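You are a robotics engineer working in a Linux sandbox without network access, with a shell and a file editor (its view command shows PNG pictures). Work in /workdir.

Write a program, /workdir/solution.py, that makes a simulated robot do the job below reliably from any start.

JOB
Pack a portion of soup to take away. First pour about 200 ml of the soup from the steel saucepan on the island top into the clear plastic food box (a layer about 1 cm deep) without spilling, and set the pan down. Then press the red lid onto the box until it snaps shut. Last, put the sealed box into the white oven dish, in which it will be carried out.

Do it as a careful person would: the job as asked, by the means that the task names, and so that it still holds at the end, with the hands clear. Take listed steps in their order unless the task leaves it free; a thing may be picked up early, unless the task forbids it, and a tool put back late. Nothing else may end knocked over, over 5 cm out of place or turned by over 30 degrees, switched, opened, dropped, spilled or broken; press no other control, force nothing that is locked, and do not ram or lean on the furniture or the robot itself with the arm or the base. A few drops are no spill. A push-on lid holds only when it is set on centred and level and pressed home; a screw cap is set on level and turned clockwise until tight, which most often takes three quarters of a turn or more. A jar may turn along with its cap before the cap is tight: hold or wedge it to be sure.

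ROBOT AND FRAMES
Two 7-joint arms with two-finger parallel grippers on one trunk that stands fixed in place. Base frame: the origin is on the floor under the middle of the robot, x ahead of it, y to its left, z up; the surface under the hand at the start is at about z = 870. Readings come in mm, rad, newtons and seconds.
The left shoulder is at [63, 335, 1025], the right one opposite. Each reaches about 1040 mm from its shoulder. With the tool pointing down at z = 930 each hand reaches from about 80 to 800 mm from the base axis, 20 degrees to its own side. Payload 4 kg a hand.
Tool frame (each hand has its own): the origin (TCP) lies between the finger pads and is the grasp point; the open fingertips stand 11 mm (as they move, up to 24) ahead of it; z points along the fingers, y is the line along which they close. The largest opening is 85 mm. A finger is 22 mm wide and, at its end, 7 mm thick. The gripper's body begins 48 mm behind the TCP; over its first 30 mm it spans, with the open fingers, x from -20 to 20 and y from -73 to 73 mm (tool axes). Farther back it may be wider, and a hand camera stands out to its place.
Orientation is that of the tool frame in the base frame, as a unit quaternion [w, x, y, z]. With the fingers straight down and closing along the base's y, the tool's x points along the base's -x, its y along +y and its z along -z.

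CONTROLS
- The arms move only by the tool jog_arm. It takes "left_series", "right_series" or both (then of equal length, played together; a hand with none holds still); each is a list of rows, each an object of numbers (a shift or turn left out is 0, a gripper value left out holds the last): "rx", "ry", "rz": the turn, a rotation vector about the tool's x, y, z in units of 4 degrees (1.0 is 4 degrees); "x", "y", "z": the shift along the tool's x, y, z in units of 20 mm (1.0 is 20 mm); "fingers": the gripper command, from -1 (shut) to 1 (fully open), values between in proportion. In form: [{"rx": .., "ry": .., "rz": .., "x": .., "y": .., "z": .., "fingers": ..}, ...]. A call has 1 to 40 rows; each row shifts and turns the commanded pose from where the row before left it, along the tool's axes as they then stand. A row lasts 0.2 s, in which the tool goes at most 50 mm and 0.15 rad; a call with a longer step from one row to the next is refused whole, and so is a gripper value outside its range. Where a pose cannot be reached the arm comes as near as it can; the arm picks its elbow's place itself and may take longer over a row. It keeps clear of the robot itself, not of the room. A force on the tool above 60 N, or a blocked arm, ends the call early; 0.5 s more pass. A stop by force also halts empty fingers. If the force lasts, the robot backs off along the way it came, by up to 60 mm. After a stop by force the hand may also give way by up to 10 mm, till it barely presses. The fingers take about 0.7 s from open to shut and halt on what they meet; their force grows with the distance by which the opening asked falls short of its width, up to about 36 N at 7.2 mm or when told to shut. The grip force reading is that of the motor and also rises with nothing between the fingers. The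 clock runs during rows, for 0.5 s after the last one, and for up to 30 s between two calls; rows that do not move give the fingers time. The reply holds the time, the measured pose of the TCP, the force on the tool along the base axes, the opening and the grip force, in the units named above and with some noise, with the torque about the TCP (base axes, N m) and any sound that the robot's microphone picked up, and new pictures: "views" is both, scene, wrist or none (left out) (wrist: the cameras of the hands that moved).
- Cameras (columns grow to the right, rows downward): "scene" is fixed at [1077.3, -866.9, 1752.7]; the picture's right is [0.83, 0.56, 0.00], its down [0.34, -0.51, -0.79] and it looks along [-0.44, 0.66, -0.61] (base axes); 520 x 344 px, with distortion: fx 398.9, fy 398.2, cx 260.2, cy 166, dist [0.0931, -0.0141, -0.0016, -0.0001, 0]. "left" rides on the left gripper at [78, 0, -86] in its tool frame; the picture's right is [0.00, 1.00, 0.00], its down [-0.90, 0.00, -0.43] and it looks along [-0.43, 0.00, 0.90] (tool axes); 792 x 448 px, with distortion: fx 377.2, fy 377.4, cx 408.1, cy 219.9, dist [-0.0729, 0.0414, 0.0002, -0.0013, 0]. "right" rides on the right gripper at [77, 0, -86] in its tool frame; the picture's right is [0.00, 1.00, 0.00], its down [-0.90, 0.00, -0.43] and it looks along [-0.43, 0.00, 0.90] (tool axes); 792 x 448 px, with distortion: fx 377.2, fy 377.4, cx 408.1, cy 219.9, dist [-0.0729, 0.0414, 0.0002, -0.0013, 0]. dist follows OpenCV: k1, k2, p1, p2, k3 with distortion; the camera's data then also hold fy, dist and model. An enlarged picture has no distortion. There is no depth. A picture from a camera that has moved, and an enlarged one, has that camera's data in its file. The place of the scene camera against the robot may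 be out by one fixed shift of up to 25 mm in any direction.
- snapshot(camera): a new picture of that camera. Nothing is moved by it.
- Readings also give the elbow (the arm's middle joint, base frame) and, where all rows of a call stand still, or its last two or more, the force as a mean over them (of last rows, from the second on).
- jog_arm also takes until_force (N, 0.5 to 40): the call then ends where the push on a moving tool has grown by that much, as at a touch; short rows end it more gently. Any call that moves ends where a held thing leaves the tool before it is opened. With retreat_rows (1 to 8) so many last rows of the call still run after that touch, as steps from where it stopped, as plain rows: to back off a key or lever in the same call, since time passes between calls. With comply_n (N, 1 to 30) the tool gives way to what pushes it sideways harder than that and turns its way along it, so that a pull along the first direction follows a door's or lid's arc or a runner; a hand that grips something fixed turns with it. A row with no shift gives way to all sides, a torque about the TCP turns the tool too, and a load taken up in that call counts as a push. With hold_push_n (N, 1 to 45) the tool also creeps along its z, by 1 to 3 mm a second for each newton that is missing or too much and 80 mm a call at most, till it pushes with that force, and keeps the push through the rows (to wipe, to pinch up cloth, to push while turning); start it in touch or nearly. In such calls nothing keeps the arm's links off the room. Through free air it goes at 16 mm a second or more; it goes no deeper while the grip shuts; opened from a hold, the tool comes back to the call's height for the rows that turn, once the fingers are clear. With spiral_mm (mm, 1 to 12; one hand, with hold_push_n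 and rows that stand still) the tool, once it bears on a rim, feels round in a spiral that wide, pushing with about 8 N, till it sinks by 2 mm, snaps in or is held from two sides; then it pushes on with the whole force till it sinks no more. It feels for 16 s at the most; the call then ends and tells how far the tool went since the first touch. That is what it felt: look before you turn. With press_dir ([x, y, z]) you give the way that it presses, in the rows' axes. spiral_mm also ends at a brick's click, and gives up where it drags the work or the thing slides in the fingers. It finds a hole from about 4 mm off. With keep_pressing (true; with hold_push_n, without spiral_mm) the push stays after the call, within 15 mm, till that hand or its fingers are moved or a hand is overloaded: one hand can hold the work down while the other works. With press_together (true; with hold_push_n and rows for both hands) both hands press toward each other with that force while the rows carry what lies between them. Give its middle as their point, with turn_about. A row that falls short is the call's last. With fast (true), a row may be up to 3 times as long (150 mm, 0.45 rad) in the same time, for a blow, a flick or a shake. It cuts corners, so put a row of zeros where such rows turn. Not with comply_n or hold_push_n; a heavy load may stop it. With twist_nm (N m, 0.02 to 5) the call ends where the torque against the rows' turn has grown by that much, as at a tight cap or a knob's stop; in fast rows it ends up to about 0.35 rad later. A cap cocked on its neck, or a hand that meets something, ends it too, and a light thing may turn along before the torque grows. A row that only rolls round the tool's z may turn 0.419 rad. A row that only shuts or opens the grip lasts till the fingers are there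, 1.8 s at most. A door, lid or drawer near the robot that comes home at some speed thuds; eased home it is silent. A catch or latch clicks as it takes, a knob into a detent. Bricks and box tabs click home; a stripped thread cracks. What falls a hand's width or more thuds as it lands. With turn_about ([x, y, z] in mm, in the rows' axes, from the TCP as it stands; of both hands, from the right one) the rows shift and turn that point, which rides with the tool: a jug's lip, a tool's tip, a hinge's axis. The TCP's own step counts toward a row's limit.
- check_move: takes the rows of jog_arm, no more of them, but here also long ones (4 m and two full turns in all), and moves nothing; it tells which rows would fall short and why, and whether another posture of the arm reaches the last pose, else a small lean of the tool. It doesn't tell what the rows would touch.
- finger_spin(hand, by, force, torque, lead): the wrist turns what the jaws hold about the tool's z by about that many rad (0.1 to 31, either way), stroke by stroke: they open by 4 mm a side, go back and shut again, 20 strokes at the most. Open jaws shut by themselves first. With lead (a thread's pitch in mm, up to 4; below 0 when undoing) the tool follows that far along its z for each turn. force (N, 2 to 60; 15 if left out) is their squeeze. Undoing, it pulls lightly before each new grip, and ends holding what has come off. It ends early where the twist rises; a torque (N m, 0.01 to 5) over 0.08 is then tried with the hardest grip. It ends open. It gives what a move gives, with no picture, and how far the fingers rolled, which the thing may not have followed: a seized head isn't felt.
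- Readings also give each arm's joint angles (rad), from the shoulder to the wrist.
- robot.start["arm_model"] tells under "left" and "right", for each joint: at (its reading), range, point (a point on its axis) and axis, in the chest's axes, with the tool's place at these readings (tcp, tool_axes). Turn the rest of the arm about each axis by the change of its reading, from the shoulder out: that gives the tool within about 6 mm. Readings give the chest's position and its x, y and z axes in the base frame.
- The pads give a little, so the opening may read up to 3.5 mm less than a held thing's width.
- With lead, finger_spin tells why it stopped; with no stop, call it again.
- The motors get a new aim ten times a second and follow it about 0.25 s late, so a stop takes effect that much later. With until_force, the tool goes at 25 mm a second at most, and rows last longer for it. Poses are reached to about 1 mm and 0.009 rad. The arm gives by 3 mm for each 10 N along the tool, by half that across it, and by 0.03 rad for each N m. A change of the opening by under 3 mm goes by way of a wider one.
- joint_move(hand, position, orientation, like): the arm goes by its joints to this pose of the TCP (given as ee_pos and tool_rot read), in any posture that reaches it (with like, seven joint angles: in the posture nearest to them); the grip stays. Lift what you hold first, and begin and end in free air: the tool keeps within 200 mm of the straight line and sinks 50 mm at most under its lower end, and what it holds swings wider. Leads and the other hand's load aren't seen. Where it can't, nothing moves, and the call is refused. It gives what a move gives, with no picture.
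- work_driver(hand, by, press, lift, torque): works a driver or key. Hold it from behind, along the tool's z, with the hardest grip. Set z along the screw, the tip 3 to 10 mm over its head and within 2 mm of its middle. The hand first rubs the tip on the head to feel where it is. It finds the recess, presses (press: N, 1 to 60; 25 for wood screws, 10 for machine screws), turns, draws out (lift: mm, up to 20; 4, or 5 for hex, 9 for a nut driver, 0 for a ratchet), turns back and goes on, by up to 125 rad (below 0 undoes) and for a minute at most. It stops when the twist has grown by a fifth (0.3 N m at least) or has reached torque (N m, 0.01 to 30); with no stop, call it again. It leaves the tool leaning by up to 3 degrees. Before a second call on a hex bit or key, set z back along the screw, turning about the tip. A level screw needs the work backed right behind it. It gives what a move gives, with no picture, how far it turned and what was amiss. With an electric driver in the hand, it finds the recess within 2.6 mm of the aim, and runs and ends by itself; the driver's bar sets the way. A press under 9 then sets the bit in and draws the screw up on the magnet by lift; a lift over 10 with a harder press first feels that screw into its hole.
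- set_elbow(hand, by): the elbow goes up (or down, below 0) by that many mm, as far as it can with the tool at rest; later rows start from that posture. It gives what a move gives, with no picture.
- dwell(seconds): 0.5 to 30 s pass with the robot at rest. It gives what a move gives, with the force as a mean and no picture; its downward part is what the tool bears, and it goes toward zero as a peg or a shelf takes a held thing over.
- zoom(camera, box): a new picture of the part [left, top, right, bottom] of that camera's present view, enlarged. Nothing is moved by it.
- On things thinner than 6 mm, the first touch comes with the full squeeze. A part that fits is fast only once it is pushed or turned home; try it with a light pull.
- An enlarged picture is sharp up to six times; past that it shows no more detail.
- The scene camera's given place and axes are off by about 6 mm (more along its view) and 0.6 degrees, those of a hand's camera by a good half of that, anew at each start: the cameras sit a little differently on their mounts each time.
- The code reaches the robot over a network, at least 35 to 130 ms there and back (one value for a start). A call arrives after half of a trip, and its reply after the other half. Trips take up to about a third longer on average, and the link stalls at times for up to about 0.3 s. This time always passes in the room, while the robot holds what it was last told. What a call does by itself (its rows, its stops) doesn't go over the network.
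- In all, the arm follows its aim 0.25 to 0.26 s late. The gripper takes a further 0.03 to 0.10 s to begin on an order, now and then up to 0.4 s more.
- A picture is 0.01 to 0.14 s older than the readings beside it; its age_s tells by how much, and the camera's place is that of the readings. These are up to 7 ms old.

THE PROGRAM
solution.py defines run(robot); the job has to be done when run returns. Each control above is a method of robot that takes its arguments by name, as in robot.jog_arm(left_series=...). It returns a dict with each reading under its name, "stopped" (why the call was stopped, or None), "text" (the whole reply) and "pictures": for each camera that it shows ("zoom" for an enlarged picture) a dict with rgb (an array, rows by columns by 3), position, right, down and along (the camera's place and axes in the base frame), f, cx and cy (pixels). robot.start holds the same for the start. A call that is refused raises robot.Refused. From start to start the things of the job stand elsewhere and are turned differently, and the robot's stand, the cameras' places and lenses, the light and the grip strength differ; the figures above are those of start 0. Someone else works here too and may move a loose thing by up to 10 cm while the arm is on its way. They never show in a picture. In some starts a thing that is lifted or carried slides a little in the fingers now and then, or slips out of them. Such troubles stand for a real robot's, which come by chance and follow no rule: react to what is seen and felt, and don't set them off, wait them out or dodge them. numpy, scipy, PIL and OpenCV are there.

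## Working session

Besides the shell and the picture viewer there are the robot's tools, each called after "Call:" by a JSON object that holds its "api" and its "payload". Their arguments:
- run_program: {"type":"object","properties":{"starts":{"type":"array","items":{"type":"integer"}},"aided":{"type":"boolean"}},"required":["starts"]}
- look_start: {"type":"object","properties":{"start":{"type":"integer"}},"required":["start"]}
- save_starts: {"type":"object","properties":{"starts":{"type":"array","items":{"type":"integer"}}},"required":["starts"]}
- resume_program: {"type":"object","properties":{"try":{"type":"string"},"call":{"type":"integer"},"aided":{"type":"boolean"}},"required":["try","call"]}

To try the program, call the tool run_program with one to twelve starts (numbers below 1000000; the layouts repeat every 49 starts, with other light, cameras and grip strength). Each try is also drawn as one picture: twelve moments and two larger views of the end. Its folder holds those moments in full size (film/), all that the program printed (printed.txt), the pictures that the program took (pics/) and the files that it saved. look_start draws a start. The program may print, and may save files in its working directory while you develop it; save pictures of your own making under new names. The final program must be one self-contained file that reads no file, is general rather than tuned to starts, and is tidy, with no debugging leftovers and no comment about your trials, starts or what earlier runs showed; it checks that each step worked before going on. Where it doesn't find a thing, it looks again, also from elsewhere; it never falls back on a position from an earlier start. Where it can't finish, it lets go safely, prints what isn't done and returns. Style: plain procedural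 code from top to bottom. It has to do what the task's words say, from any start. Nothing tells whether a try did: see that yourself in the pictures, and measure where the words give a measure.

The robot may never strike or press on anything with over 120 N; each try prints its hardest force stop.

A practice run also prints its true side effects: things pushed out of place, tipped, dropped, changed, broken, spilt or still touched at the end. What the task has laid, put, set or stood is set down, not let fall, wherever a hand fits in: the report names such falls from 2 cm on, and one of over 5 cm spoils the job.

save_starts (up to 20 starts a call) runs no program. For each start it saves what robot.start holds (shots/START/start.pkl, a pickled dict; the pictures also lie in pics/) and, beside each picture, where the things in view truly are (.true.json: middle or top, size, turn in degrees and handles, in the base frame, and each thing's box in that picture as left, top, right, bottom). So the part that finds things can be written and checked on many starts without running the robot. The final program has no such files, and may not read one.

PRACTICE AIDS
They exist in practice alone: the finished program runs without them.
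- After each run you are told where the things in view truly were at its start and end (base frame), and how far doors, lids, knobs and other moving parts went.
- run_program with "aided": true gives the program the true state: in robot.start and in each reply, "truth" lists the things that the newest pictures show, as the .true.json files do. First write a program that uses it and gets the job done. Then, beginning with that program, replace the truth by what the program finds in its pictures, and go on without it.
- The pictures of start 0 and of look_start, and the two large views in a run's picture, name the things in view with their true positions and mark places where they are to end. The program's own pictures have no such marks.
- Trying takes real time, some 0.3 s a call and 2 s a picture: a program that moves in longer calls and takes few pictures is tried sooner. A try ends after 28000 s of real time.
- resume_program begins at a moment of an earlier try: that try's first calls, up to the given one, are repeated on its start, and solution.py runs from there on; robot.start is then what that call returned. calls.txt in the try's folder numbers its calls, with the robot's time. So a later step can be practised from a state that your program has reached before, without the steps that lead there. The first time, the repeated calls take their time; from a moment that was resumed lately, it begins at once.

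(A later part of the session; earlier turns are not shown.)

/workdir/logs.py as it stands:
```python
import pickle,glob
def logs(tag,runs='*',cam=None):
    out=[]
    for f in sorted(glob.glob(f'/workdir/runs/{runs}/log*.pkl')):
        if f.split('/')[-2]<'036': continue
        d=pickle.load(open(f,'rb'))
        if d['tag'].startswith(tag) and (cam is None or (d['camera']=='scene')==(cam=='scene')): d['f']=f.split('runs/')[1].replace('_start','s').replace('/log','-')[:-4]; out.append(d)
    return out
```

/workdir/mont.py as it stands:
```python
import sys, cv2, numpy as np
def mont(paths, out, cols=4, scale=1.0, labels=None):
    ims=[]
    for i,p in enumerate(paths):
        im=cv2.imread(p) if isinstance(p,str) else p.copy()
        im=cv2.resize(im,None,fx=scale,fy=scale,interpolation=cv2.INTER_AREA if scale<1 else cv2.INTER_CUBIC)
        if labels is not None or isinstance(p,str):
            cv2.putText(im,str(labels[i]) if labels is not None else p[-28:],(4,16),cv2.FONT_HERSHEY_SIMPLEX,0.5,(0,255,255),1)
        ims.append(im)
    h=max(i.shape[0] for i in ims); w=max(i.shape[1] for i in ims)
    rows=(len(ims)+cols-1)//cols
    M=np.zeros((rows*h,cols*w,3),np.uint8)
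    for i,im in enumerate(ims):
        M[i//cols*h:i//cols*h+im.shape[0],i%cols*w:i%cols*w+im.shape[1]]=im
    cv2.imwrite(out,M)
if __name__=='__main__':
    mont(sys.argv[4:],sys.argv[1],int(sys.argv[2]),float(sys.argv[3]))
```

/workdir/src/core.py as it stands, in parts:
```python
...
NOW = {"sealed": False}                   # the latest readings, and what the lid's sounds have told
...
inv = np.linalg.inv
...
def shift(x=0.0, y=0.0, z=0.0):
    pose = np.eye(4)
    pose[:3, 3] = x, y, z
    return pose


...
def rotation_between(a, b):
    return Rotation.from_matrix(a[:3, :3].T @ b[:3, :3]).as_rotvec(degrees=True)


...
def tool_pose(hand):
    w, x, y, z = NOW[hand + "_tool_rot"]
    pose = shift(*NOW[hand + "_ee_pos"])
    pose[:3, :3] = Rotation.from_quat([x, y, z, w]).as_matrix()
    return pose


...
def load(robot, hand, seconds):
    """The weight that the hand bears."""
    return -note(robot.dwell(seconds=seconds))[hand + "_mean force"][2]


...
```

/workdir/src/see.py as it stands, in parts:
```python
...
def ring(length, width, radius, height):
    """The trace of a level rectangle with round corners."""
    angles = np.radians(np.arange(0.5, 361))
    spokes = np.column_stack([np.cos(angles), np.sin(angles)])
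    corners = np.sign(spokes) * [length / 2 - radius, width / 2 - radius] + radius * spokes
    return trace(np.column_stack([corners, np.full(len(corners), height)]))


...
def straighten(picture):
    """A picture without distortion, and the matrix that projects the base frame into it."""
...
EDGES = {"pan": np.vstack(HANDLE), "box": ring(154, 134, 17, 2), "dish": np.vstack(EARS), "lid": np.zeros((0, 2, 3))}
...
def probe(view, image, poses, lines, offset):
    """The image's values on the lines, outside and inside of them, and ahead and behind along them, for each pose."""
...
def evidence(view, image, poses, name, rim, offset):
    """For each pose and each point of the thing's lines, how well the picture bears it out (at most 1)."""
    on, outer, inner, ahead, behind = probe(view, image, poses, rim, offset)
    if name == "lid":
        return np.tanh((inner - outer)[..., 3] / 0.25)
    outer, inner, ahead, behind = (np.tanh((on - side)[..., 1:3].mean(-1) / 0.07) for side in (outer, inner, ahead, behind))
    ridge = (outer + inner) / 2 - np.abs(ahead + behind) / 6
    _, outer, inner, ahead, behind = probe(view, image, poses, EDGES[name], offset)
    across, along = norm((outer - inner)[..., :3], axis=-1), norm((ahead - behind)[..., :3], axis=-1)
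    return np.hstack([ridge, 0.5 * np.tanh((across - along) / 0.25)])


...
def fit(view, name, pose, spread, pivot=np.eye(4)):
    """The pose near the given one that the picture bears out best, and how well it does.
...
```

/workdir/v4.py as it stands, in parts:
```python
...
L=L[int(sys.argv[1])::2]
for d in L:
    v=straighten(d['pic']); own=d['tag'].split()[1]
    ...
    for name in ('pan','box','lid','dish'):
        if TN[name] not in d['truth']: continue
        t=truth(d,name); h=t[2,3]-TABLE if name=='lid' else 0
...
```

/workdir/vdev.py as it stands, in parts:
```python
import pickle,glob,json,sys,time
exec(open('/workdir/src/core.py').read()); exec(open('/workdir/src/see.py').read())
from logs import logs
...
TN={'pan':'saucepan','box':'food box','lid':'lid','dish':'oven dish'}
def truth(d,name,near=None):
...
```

```bash
cd /workdir && python3 - <<'EOF'
s=open('/workdir/src/see.py').read()
a=s.index("    outer, inner, ahead, behind = (np.tanh"); b=s.index("    _, outer, inner, ahead, behind = probe(view, image, poses, EDGES")
new='''    ridge = sum(np.tanh((on - side)[..., 1:3].mean(-1) / 0.1) for side in (outer, inner)) / 2
'''
open('/workdir/src/see.py','w').write(s[:a]+new+s[b:])
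s=open('v4.py').read()
s=s.replace("for d in L:","for n,d in enumerate(L):").replace("        if TN[name] not in","        if name!=own and n%3: continue\n        if TN[name] not in")
open('v4.py','w').write(s)
EOF
export MALLOC_TRIM_THRESHOLD_=1000000000 MALLOC_MMAP_THRESHOLD_=1000000000 OMP_NUM_THREADS=1 OPENBLAS_NUM_THREADS=1; timeout 570 python3 -W ignore v4.py 0 > /tmp/a.txt 2>&1 & time timeout 570 python3 -W ignore v4.py 1; wait; cat /tmp/a.txt
cat > v4s.py <<'EOF'
import pickle,numpy as np
R=sum((pickle.load(open(f'/tmp/rows{k}.pkl','rb')) for k in (0,1)),[])
for name in ('pan','box','lid','dish'):
    print('==',name)
    f=lambda r:f"  {r['f']} {r['tag']:13s} s {r['s']:.2f} q {r['q']:.2f} cov {r['cov']:.2f} vis {r['vis']:.2f} d {r['dist']:.0f} tint {r['t7']:.2f} {r['t1']:.2f} {r['t12']:.2f}"
    T=[r for r in R if r['name']==name and r['ok'] and r['own']]; seen=set(); U=[]
    for r in T:
        if r['f'] not in seen: seen.add(r['f']); U.append(r)
    print(' true',len(U)); [print(f(r)) for r in sorted(U,key=lambda r:r['s']+r['q'])[:7]]
    print(' tints',[np.percentile([r[k] for r in U],[0,100]).round(2).tolist() for k in('t7','t1','t12')])
    print(' false'); [print(f(r)) for r in sorted([r for r in R if r['name']==name and not r['ok']],key=lambda r:-r['s']-r['q'])[:12]]
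EOF
python3 v4s.py
```

```text
== pan
 true 17
  036s2-006 measure pan   s 0.40 q 0.46 cov 0.77 vis 0.57 d 3 tint 0.36 0.05 0.05
  036s7-004 pick pan      s 0.80 q 0.35 cov 0.65 vis 1.00 d 4 tint 0.41 0.07 0.04
  038s38-004 pick pan      s 0.87 q 0.34 cov 0.66 vis 1.00 d 4 tint 0.41 0.09 0.05
  038s8-004 pick pan      s 0.86 q 0.36 cov 0.48 vis 1.00 d 3 tint 0.40 0.09 0.04
  038s16-004 pick pan      s 0.89 q 0.34 cov 0.79 vis 1.00 d 4 tint 0.41 0.08 0.06
  038s0-004 pick pan      s 0.84 q 0.43 cov 0.82 vis 1.00 d 5 tint 0.42 0.07 0.04
  038s21-011 pick pan      s 0.81 q 0.47 cov 0.96 vis 1.00 d 6 tint 0.41 0.04 0.03
 tints [[0.36, 0.43], [0.03, 0.09], [0.03, 0.06]]
 false
  038s8-005 measure pan   s 0.71 q 0.47 cov 0.87 vis 1.00 d 4 tint 0.41 0.05 0.04
  036s2-005 measure pan   s 0.71 q 0.47 cov 0.88 vis 1.00 d 2 tint 0.41 0.05 0.05
  038s38-005 measure pan   s 0.79 q 0.34 cov 0.67 vis 1.00 d 5 tint 0.46 0.06 0.05
  036s7-008 measure pan   s 0.73 q 0.37 cov 0.60 vis 1.00 d 1 tint 0.43 0.06 0.04
  036s7-005 measure pan   s 0.75 q 0.34 cov 0.70 vis 1.00 d 5 tint 0.43 0.05 0.04
  038s25-005 measure pan   s 0.75 q 0.33 cov 0.52 vis 1.00 d 6 tint 0.44 0.08 0.06
  036s7-005 measure pan   s 0.73 q 0.35 cov 0.75 vis 1.00 d 4 tint 0.44 0.05 0.04
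  036s25-005 measure pan   s 0.75 q 0.30 cov 0.55 vis 1.00 d 6 tint 0.45 0.08 0.06
  038s21-012 measure pan   s 0.71 q 0.30 cov 0.55 vis 1.00 d 5 tint 0.39 0.03 0.03
  038s38-008 measure pan   s 0.71 q 0.30 cov 0.77 vis 1.00 d 2 tint 0.47 0.08 0.08
  038s0-006 measure pan   s 0.40 q 0.58 cov 0.95 vis 0.57 d 4 tint 0.41 0.04 0.04
  036s7-009 measure pan   s 0.41 q 0.57 cov 0.93 vis 0.56 d 1 tint 0.39 0.03 0.04
== box
 true 43
  036s7-013 measure box   s 0.59 q 0.29 cov 0.88 vis 1.00 d 6 tint -0.00 -0.01 0.01
  036s7-015 measure box   s 0.63 q 0.29 cov 0.95 vis 1.00 d 6 tint -0.01 -0.01 0.01
  038s21-009 measure box   s 0.65 q 0.33 cov 0.71 vis 1.00 d 5 tint 0.01 0.02 0.03
  038s0-010 measure box   s 0.76 q 0.26 cov 0.86 vis 1.00 d 4 tint 0.02 0.01 0.04
  038s21-017 measure box   s 0.73 q 0.30 cov 0.85 vis 1.00 d 4 tint 0.02 0.02 0.04
  038s38-015 measure box   s 0.71 q 0.32 cov 0.77 vis 1.00 d 5 tint 0.04 0.03 0.06
  036s2-059 measure box   s 0.91 q 0.15 cov 0.71 vis 1.00 d 14 tint 0.50 0.40 0.42
 tints [[-0.01, 0.5], [-0.01, 0.41], [0.01, 0.42]]
 false
  038s38-040 pick lid      s 0.93 q 0.23 cov 0.82 vis 1.00 d 235 tint 0.38 0.09 0.08
  036s2-034 pick lid      s 0.90 q 0.22 cov 0.70 vis 1.00 d 378 tint 0.38 0.07 0.06
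  038s8-033 pick box      s 0.91 q 0.20 cov 0.83 vis 1.00 d 254 tint 0.40 0.06 0.04
  036s7-039 pick lid      s 0.92 q 0.19 cov 0.86 vis 1.00 d 235 tint 0.31 0.02 0.01
  038s8-002 pick box      s 0.91 q 0.19 cov 0.80 vis 1.00 d 254 tint 0.39 0.06 0.04
  038s21-045 pick lid      s 0.91 q 0.19 cov 0.69 vis 1.00 d 522 tint 0.36 0.06 0.04
  038s21-039 pick lid      s 0.91 q 0.19 cov 0.67 vis 1.00 d 522 tint 0.36 0.06 0.04
  036s7-055 pick lid      s 0.83 q 0.22 cov 0.65 vis 1.00 d 26 tint 0.33 0.21 0.05
  036s2-055 measure box   s 0.91 q 0.13 cov 0.72 vis 1.00 d 14 tint 0.50 0.41 0.43
  038s0-002 pick box      s 0.87 q 0.17 cov 0.80 vis 1.00 d 288 tint 0.40 0.06 0.05
  036s2-051 measure box   s 0.90 q 0.12 cov 0.70 vis 1.00 d 20 tint 0.48 0.41 0.13
  038s0-035 pick box      s 0.84 q 0.16 cov 0.78 vis 1.00 d 288 tint 0.40 0.06 0.05
== lid
 true 62
  038s38-053 measure lid   s 0.39 q 0.60 cov 0.85 vis 0.96 d 5 tint 0.44 0.42 0.08
  038s0-052 measure lid   s 0.54 q 0.57 cov 0.88 vis 0.91 d 6 tint 0.41 0.39 0.04
  036s7-052 measure lid   s 0.60 q 0.60 cov 0.89 vis 1.00 d 6 tint 0.38 0.35 0.01
  038s8-042 measure lid   s 0.65 q 0.59 cov 0.84 vis 0.97 d 6 tint 0.38 0.38 0.04
  038s0-037 measure lid   s 0.61 q 0.69 cov 0.96 vis 1.00 d 3 tint 0.39 0.32 0.05
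  038s0-042 measure lid   s 0.62 q 0.72 cov 0.92 vis 0.88 d 3 tint 0.38 0.31 0.05
  036s2-058 measure lid   s 0.65 q 0.72 cov 0.94 vis 1.00 d 4 tint 0.35 0.33 0.05
 tints [[0.3, 0.47], [0.21, 0.44], [0.01, 0.08]]
 false
  036s7-041 measure lid   s 0.43 q 0.63 cov 0.65 vis 0.71 d 257 tint 0.35 0.16 -0.00
  038s8-042 measure lid   s 0.53 q 0.52 cov 0.82 vis 0.96 d 11 tint 0.39 0.40 0.04
  038s38-053 measure lid   s 0.55 q 0.46 cov 0.85 vis 1.00 d 19 tint 0.45 0.45 0.13
  036s2-035 pick box      s 0.52 q 0.49 cov 0.64 vis 1.00 d 363 tint 0.35 0.13 0.05
  036s2-035 pick box      s 0.51 q 0.47 cov 0.63 vis 1.00 d 407 tint 0.33 0.12 0.04
  036s7-042 measure lid   s 0.34 q 0.63 cov 0.72 vis 0.47 d 258 tint 0.27 0.15 0.00
  038s21-044 pick box      s 0.52 q 0.45 cov 0.64 vis 1.00 d 533 tint 0.29 0.10 0.03
  038s21-038 pick box      s 0.52 q 0.45 cov 0.64 vis 1.00 d 532 tint 0.29 0.10 0.02
  036s7-052 measure lid   s 0.52 q 0.44 cov 0.68 vis 1.00 d 15 tint 0.39 0.34 0.05
  036s7-042 measure lid   s 0.32 q 0.63 cov 0.38 vis 0.46 d 290 tint 0.44 0.33 -0.00
  038s21-044 pick box      s 0.50 q 0.43 cov 0.62 vis 1.00 d 491 tint 0.23 0.09 0.02
  038s21-038 pick box      s 0.50 q 0.43 cov 0.62 vis 1.00 d 491 tint 0.22 0.09 0.02
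== dish
 true 12
  038s8-040 pick dish     s 0.72 q 0.30 cov 0.67 vis 1.00 d 3 tint 0.03 0.03 0.04
  038s21-008 pick dish     s 0.79 q 0.31 cov 0.67 vis 1.00 d 6 tint 0.03 0.02 0.04
  038s0-056 pick dish     s 0.84 q 0.33 cov 0.63 vis 1.00 d 7 tint 0.04 0.02 0.03
  038s8-046 pick dish     s 0.79 q 0.39 cov 0.86 vis 1.00 d 3 tint 0.05 0.03 0.04
  038s0-047 pick dish     s 0.82 q 0.36 cov 0.79 vis 1.00 d 6 tint 0.03 0.02 0.03
  038s0-050 pick dish     s 0.83 q 0.37 cov 0.79 vis 1.00 d 6 tint 0.03 0.02 0.03
  038s38-057 pick dish     s 0.82 q 0.40 cov 0.75 vis 1.00 d 4 tint 0.08 0.06 0.07
 tints [[0.03, 0.08], [0.02, 0.06], [0.03, 0.07]]
 false
  036s7-056 pick dish     s 0.63 q 0.33 cov 0.64 vis 1.00 d 24 tint 0.06 0.03 0.04
  036s7-055 pick lid      s 0.63 q 0.34 cov 0.67 vis 1.00 d 25 tint 0.06 0.03 0.04
  036s7-047 pick dish     s 0.63 q 0.29 cov 0.66 vis 1.00 d 24 tint 0.04 0.03 0.04
  038s38-056 pick lid      s 0.62 q 0.27 cov 0.65 vis 1.00 d 28 tint 0.08 0.06 0.07
  038s38-057 pick dish     s 0.62 q 0.27 cov 0.66 vis 1.00 d 26 tint 0.08 0.06 0.07
  036s7-056 pick dish     s 0.46 q 0.38 cov 0.66 vis 0.89 d 51 tint 0.06 0.04 0.04
  038s38-051 pick dish     s 0.52 q 0.30 cov 0.63 vis 1.00 d 25 tint 0.07 0.06 0.07
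  038s8-046 pick dish     s 0.58 q 0.24 cov 0.69 vis 1.00 d 20 tint 0.08 0.04 0.04
  036s7-055 pick lid      s 0.49 q 0.33 cov 0.66 vis 1.00 d 45 tint 0.06 0.04 0.04
  038s38-048 pick dish     s 0.52 q 0.29 cov 0.61 vis 1.00 d 25 tint 0.07 0.06 0.07
  038s0-056 pick dish     s 0.55 q 0.22 cov 0.55 vis 1.00 d 27 tint 0.05 0.03 0.03
  038s8-045 pick lid      s 0.56 q 0.21 cov 0.70 vis 1.00 d 21 tint 0.08 0.04 0.04
real	8m21.130s
user	13m43.150s
sys	1m9.145s
```

```bash
cd /workdir && cat > v8.py <<'EOF'
exec(open('vdev.py').read())
def draw(v,name,p,im,col):
    pts=np.vstack([ring(185,165,28,0)[:,0],ring(185,165,28,12)[:,0]])
    M=v['projection']@p; q=pts@M[:,:3].T+M[:,3]; 
    for x,y in (q[:,:2]/q[:,2:])[q[:,2]>1]: cv2.circle(im,(int(round(x)),int(round(y))),1,col,-1)
ims=[];labs=[]
def tp(d):
    NOW.update(d['now']); return tool_pose(d['camera'])
for d in logs('hold lid'):
    v=straighten(d['pic']); T=tp(d); g=T@d['guess']; t=truth(d,'lid',g)
    p,q=fit(v,'lid',g,[4,4,3,4,2,2],shift(0,76,10))
    print(d['f'],f"q {q:.2f} true off {(inv(g)@t)[:3,3]} tilt {d['truth']['lid']['tilt']} yaw {rotation_between(g,t)[2]:.1f} | fit {(inv(g)@p)[:3,3]} {rotation_between(g,p)}")
    im=(v['image']*1.3).clip(0,255).astype(np.uint8)[...,::-1].copy(); draw(v,'lid',p,im,(0,255,0)); ims.append(im); labs.append(d['f'])
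mont(ims[:20],'view/m.png',3,0.7,labs)
EOF
python3 v8.py; python3 - <<'EOF'
import pickle,numpy as np
R=sum((pickle.load(open(f'/tmp/rows{k}.pkl','rb')) for k in (0,1)),[])
for name in ('pan','box','lid','dish'):
    print('==',name)
    f=lambda r:f"  {r['f']} {r['tag']:13s} s {r['s']:.2f} q {r['q']:.2f} cov {r['cov']:.2f} vis {r['vis']:.2f} d {r['dist']:.0f} tint {r['t7']:.2f} {r['t1']:.2f} {r['t12']:.2f}"
    T=[r for r in R if r['name']==name and r['ok'] and r['own'] and r['tag'].startswith('pick')]
    best={}
    for r in T: best[r['f']]=max(best.get(r['f'],0),r['s']+r['q'])
    print(' true pick',np.sort(list(best.values())).round(2)[:8])
    [print(f(r)) for r in sorted([r for r in R if r['name']==name and r['dist']>100 and (name!='box' or r['t7']<0.2)],key=lambda r:-r['s']-r['q'])[:4]]
EOF
```

```text
036s7-053 q 0.49 true off [ 0.2 -1.9  2.5] tilt 2 yaw 0.0 | fit [-5.3 -2.9  5.7] [-4.2 -0.3  1.6]
036s7-054 q 0.48 true off [-0.5 -1.5  2.6] tilt 3 yaw -0.3 | fit [-5.6 -2.8  5.6] [-4.3 -0.6  2.3]
038s0-053 q 0.43 true off [ 0.  -1.6  2.7] tilt 2 yaw 0.2 | fit [ 0.2 -4.7  5.8] [-3.9  0.   1.3]
038s0-054 q 0.38 true off [-0.1 -1.7  3.1] tilt 3 yaw 0.0 | fit [-6.6 -8.8  4.7] [-4.3  0.6  0.5]
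038s38-054 q 0.45 true off [-0.8 -1.8 -0.7] tilt 0 yaw -0.3 | fit [-2.2 -5.5  3.7] [-2.6 -0.4  0.2]
038s38-055 q 0.42 true off [-0.5 -1.3 -0.7] tilt 1 yaw 0.1 | fit [-1.7 -4.9  4.1] [-2.5 -0.5  0.6]
038s8-043 q 0.47 true off [ 0.4 -2.4 -2.1] tilt 1 yaw 0.1 | fit [-3.4 -6.7 -1. ] [-0.6 -0.3  1.6]
038s8-044 q 0.45 true off [-0.2 -2.9 -3.3] tilt 2 yaw -0.2 | fit [-3.7 -6.2 -2.8] [ 0.4 -0.1  1.7]
== pan
 true pick [1.15 1.22 1.22 1.23 1.27 1.28 1.28 1.28]
  036s2-059 measure box   s 0.71 q 0.21 cov 0.42 vis 1.00 d 424 tint 0.48 0.40 0.06
  036s2-053 measure lid   s 0.41 q 0.50 cov 0.00 vis 0.00 d 737 tint nan nan nan
  036s2-059 measure box   s 0.70 q 0.20 cov 0.38 vis 1.00 d 428 tint 0.49 0.42 0.06
  038s38-006 pick box      s 0.71 q 0.18 cov 0.53 vis 0.97 d 501 tint 0.39 0.08 0.07
== box
 true pick [1.23 1.24 1.24 1.27 1.27 1.28 1.28 1.29]
  038s38-048 pick dish     s 0.61 q 0.20 cov 0.66 vis 1.00 d 291 tint 0.06 0.06 0.07
  036s2-043 measure box   s 0.61 q 0.16 cov 0.71 vis 1.00 d 232 tint 0.06 0.05 0.05
  036s2-059 measure box   s 0.60 q 0.16 cov 0.68 vis 1.00 d 216 tint 0.05 0.05 0.05
  036s2-010 measure box   s 0.59 q 0.17 cov 0.70 vis 1.00 d 243 tint 0.06 0.05 0.05
== lid
 true pick [1.68 1.69 1.7  1.7  1.7  1.7  1.7  1.71]
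  036s7-041 measure lid   s 0.43 q 0.63 cov 0.65 vis 0.71 d 257 tint 0.35 0.16 -0.00
  036s2-035 pick box      s 0.52 q 0.49 cov 0.64 vis 1.00 d 363 tint 0.35 0.13 0.05
  036s2-035 pick box      s 0.51 q 0.47 cov 0.63 vis 1.00 d 407 tint 0.33 0.12 0.04
  036s7-042 measure lid   s 0.34 q 0.63 cov 0.72 vis 0.47 d 258 tint 0.27 0.15 0.00
== dish
 true pick [1.03 1.1  1.17 1.18 1.18 1.2  1.22 1.23]
  038s8-036 measure box   s 0.51 q 0.21 cov 0.70 vis 1.00 d 480 tint 0.41 0.05 0.04
  038s0-043 measure box   s 0.55 q 0.17 cov 0.58 vis 1.00 d 381 tint 0.40 0.06 0.04
  036s2-048 pick lid      s 0.46 q 0.22 cov 0.60 vis 0.80 d 575 tint 0.04 0.04 0.05
  036s2-002 pick box      s 0.40 q 0.21 cov 0.40 vis 0.89 d 402 tint 0.05 0.05 0.05
```

View /workdir/view/m.png

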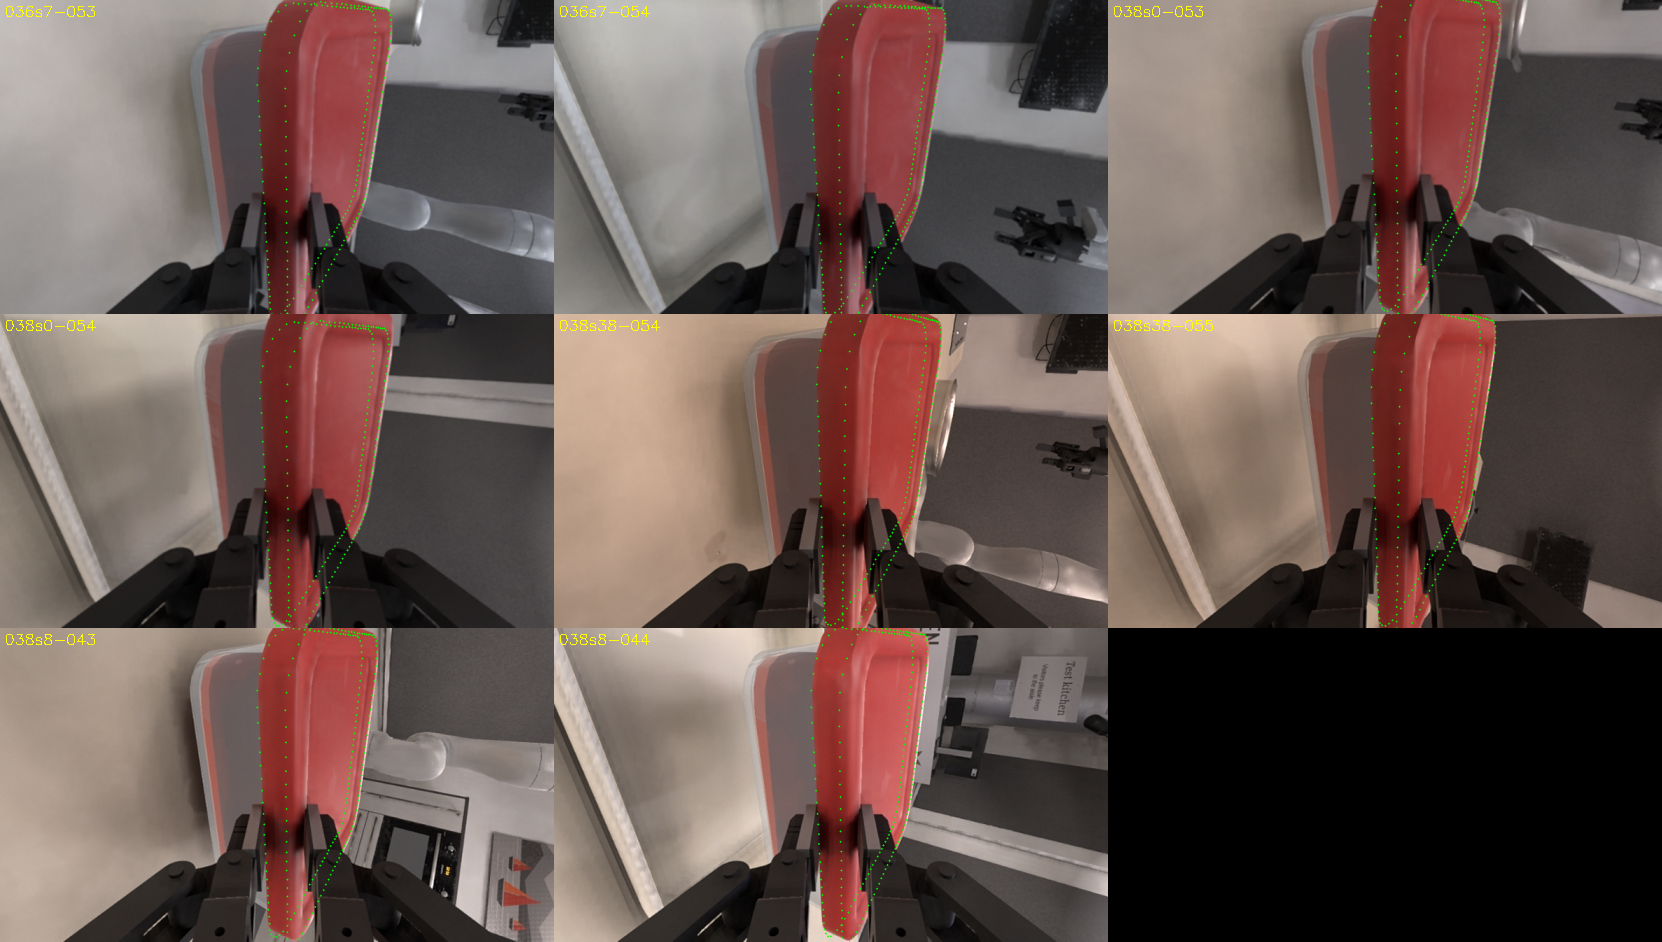

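```bash
cd /workdir && ls runs/*/pics/*zoom*.json | head -5; f=$(ls runs/*/pics/*zoom*.json | head -1); cat $f; python3 -c "
import cv2,glob
for f in glob.glob('runs/*/pics/*zoom*.png')[:8]: print(f,cv2.imread(f).shape)"; grep -n "zoom" e*.py | head -5; grep -n zoom runs/00*/calls.txt | head -8; python3 -c "
import pickle
s=pickle.load(open('shots/0/start.pkl','rb')); print({k:v for k,v in s['pictures']['left'].items() if k!='rgb'}); print(s['arm_model']['left']['range'])"
```

```text
runs/005_start0/pics/013_zoom.json
runs/005_start0/pics/014_zoom.json
runs/005_start0/pics/015_zoom.json
runs/005_start0/pics/016_zoom.json
runs/006_start0/pics/007_zoom.json
{"position": [1077.3, -866.9, 1752.7], "right": [0.8297, 0.5582, 0.0], "down": [0.3398, -0.5051, -0.7934], "along": [-0.4428, 0.6583, -0.6087], "f": 2513.8, "cx": 198.2, "cy": 352.7, "age_s": 0.102}runs/025_start2/pics/183_zoom.png (447, 792, 3)
runs/025_start2/pics/172_zoom.png (447, 792, 3)
runs/025_start2/pics/178_zoom.png (447, 792, 3)
runs/008_start0/pics/018_zoom.png (347, 520, 3)
runs/008_start0/pics/029_zoom.png (347, 520, 3)
runs/008_start0/pics/009_zoom.png (347, 520, 3)
runs/019_start2/pics/021_zoom.png (447, 792, 3)
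runs/019_start2/pics/018_zoom.png (447, 792, 3)
e1.py:14:    zoom(robot,'scene',[230,110,310,165],'zl')
e1.py:15:    zoom(robot,'scene',[215,150,305,215],'zb')
e1.py:16:    zoom(robot,'scene',[65,205,225,305],'zp')
e1.py:17:    zoom(robot,'scene',[305,175,455,275],'zd')
e10.py:19:    pp,RR=cam_pose([box[0]+40,box[1]-260,1040],[-40,260,-110],UP); jgo(robot,'right',pp,RR); zoom(robot,'right',[208,107,608,333])
runs/005_start0/calls.txt:10:10 18.2 s zoom
runs/005_start0/calls.txt:11:11 18.3 s zoom
runs/005_start0/calls.txt:12:12 18.3 s zoom
runs/005_start0/calls.txt:13:13 18.4 s zoom
runs/006_start0/calls.txt:5:5 7.5 s zoom
runs/006_start0/calls.txt:11:11 16.4 s zoom
runs/006_start0/calls.txt:17:17 26.6 s zoom
runs/006_start0/calls.txt:23:23 33.9 s zoom
{'position': array([ 284.4,  103.7, 1228.1]), 'right': array([7.e-04, 1.e+00, 4.e-04]), 'down': array([ 9.025e-01, -8.000e-04,  4.308e-01]), 'along': array([ 4.308e-01,  1.000e-04, -9.025e-01]), 'f': 377.2, 'cx': 408.1, 'cy': 219.9, 'fy': 377.4, 'dist': array([-0.0729,  0.0414,  0.0002, -0.0013,  0.    ]), 'model': 'radial', 'age_s': 0.103}
[[-3.05433, 3.05433], [-2.19911, 2.19911], [-3.05433, 3.05433], [0.03491, 2.53073], [-3.05433, 3.05433], [-2.04204, 2.04204], [-3.05433, 3.05433]]
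```

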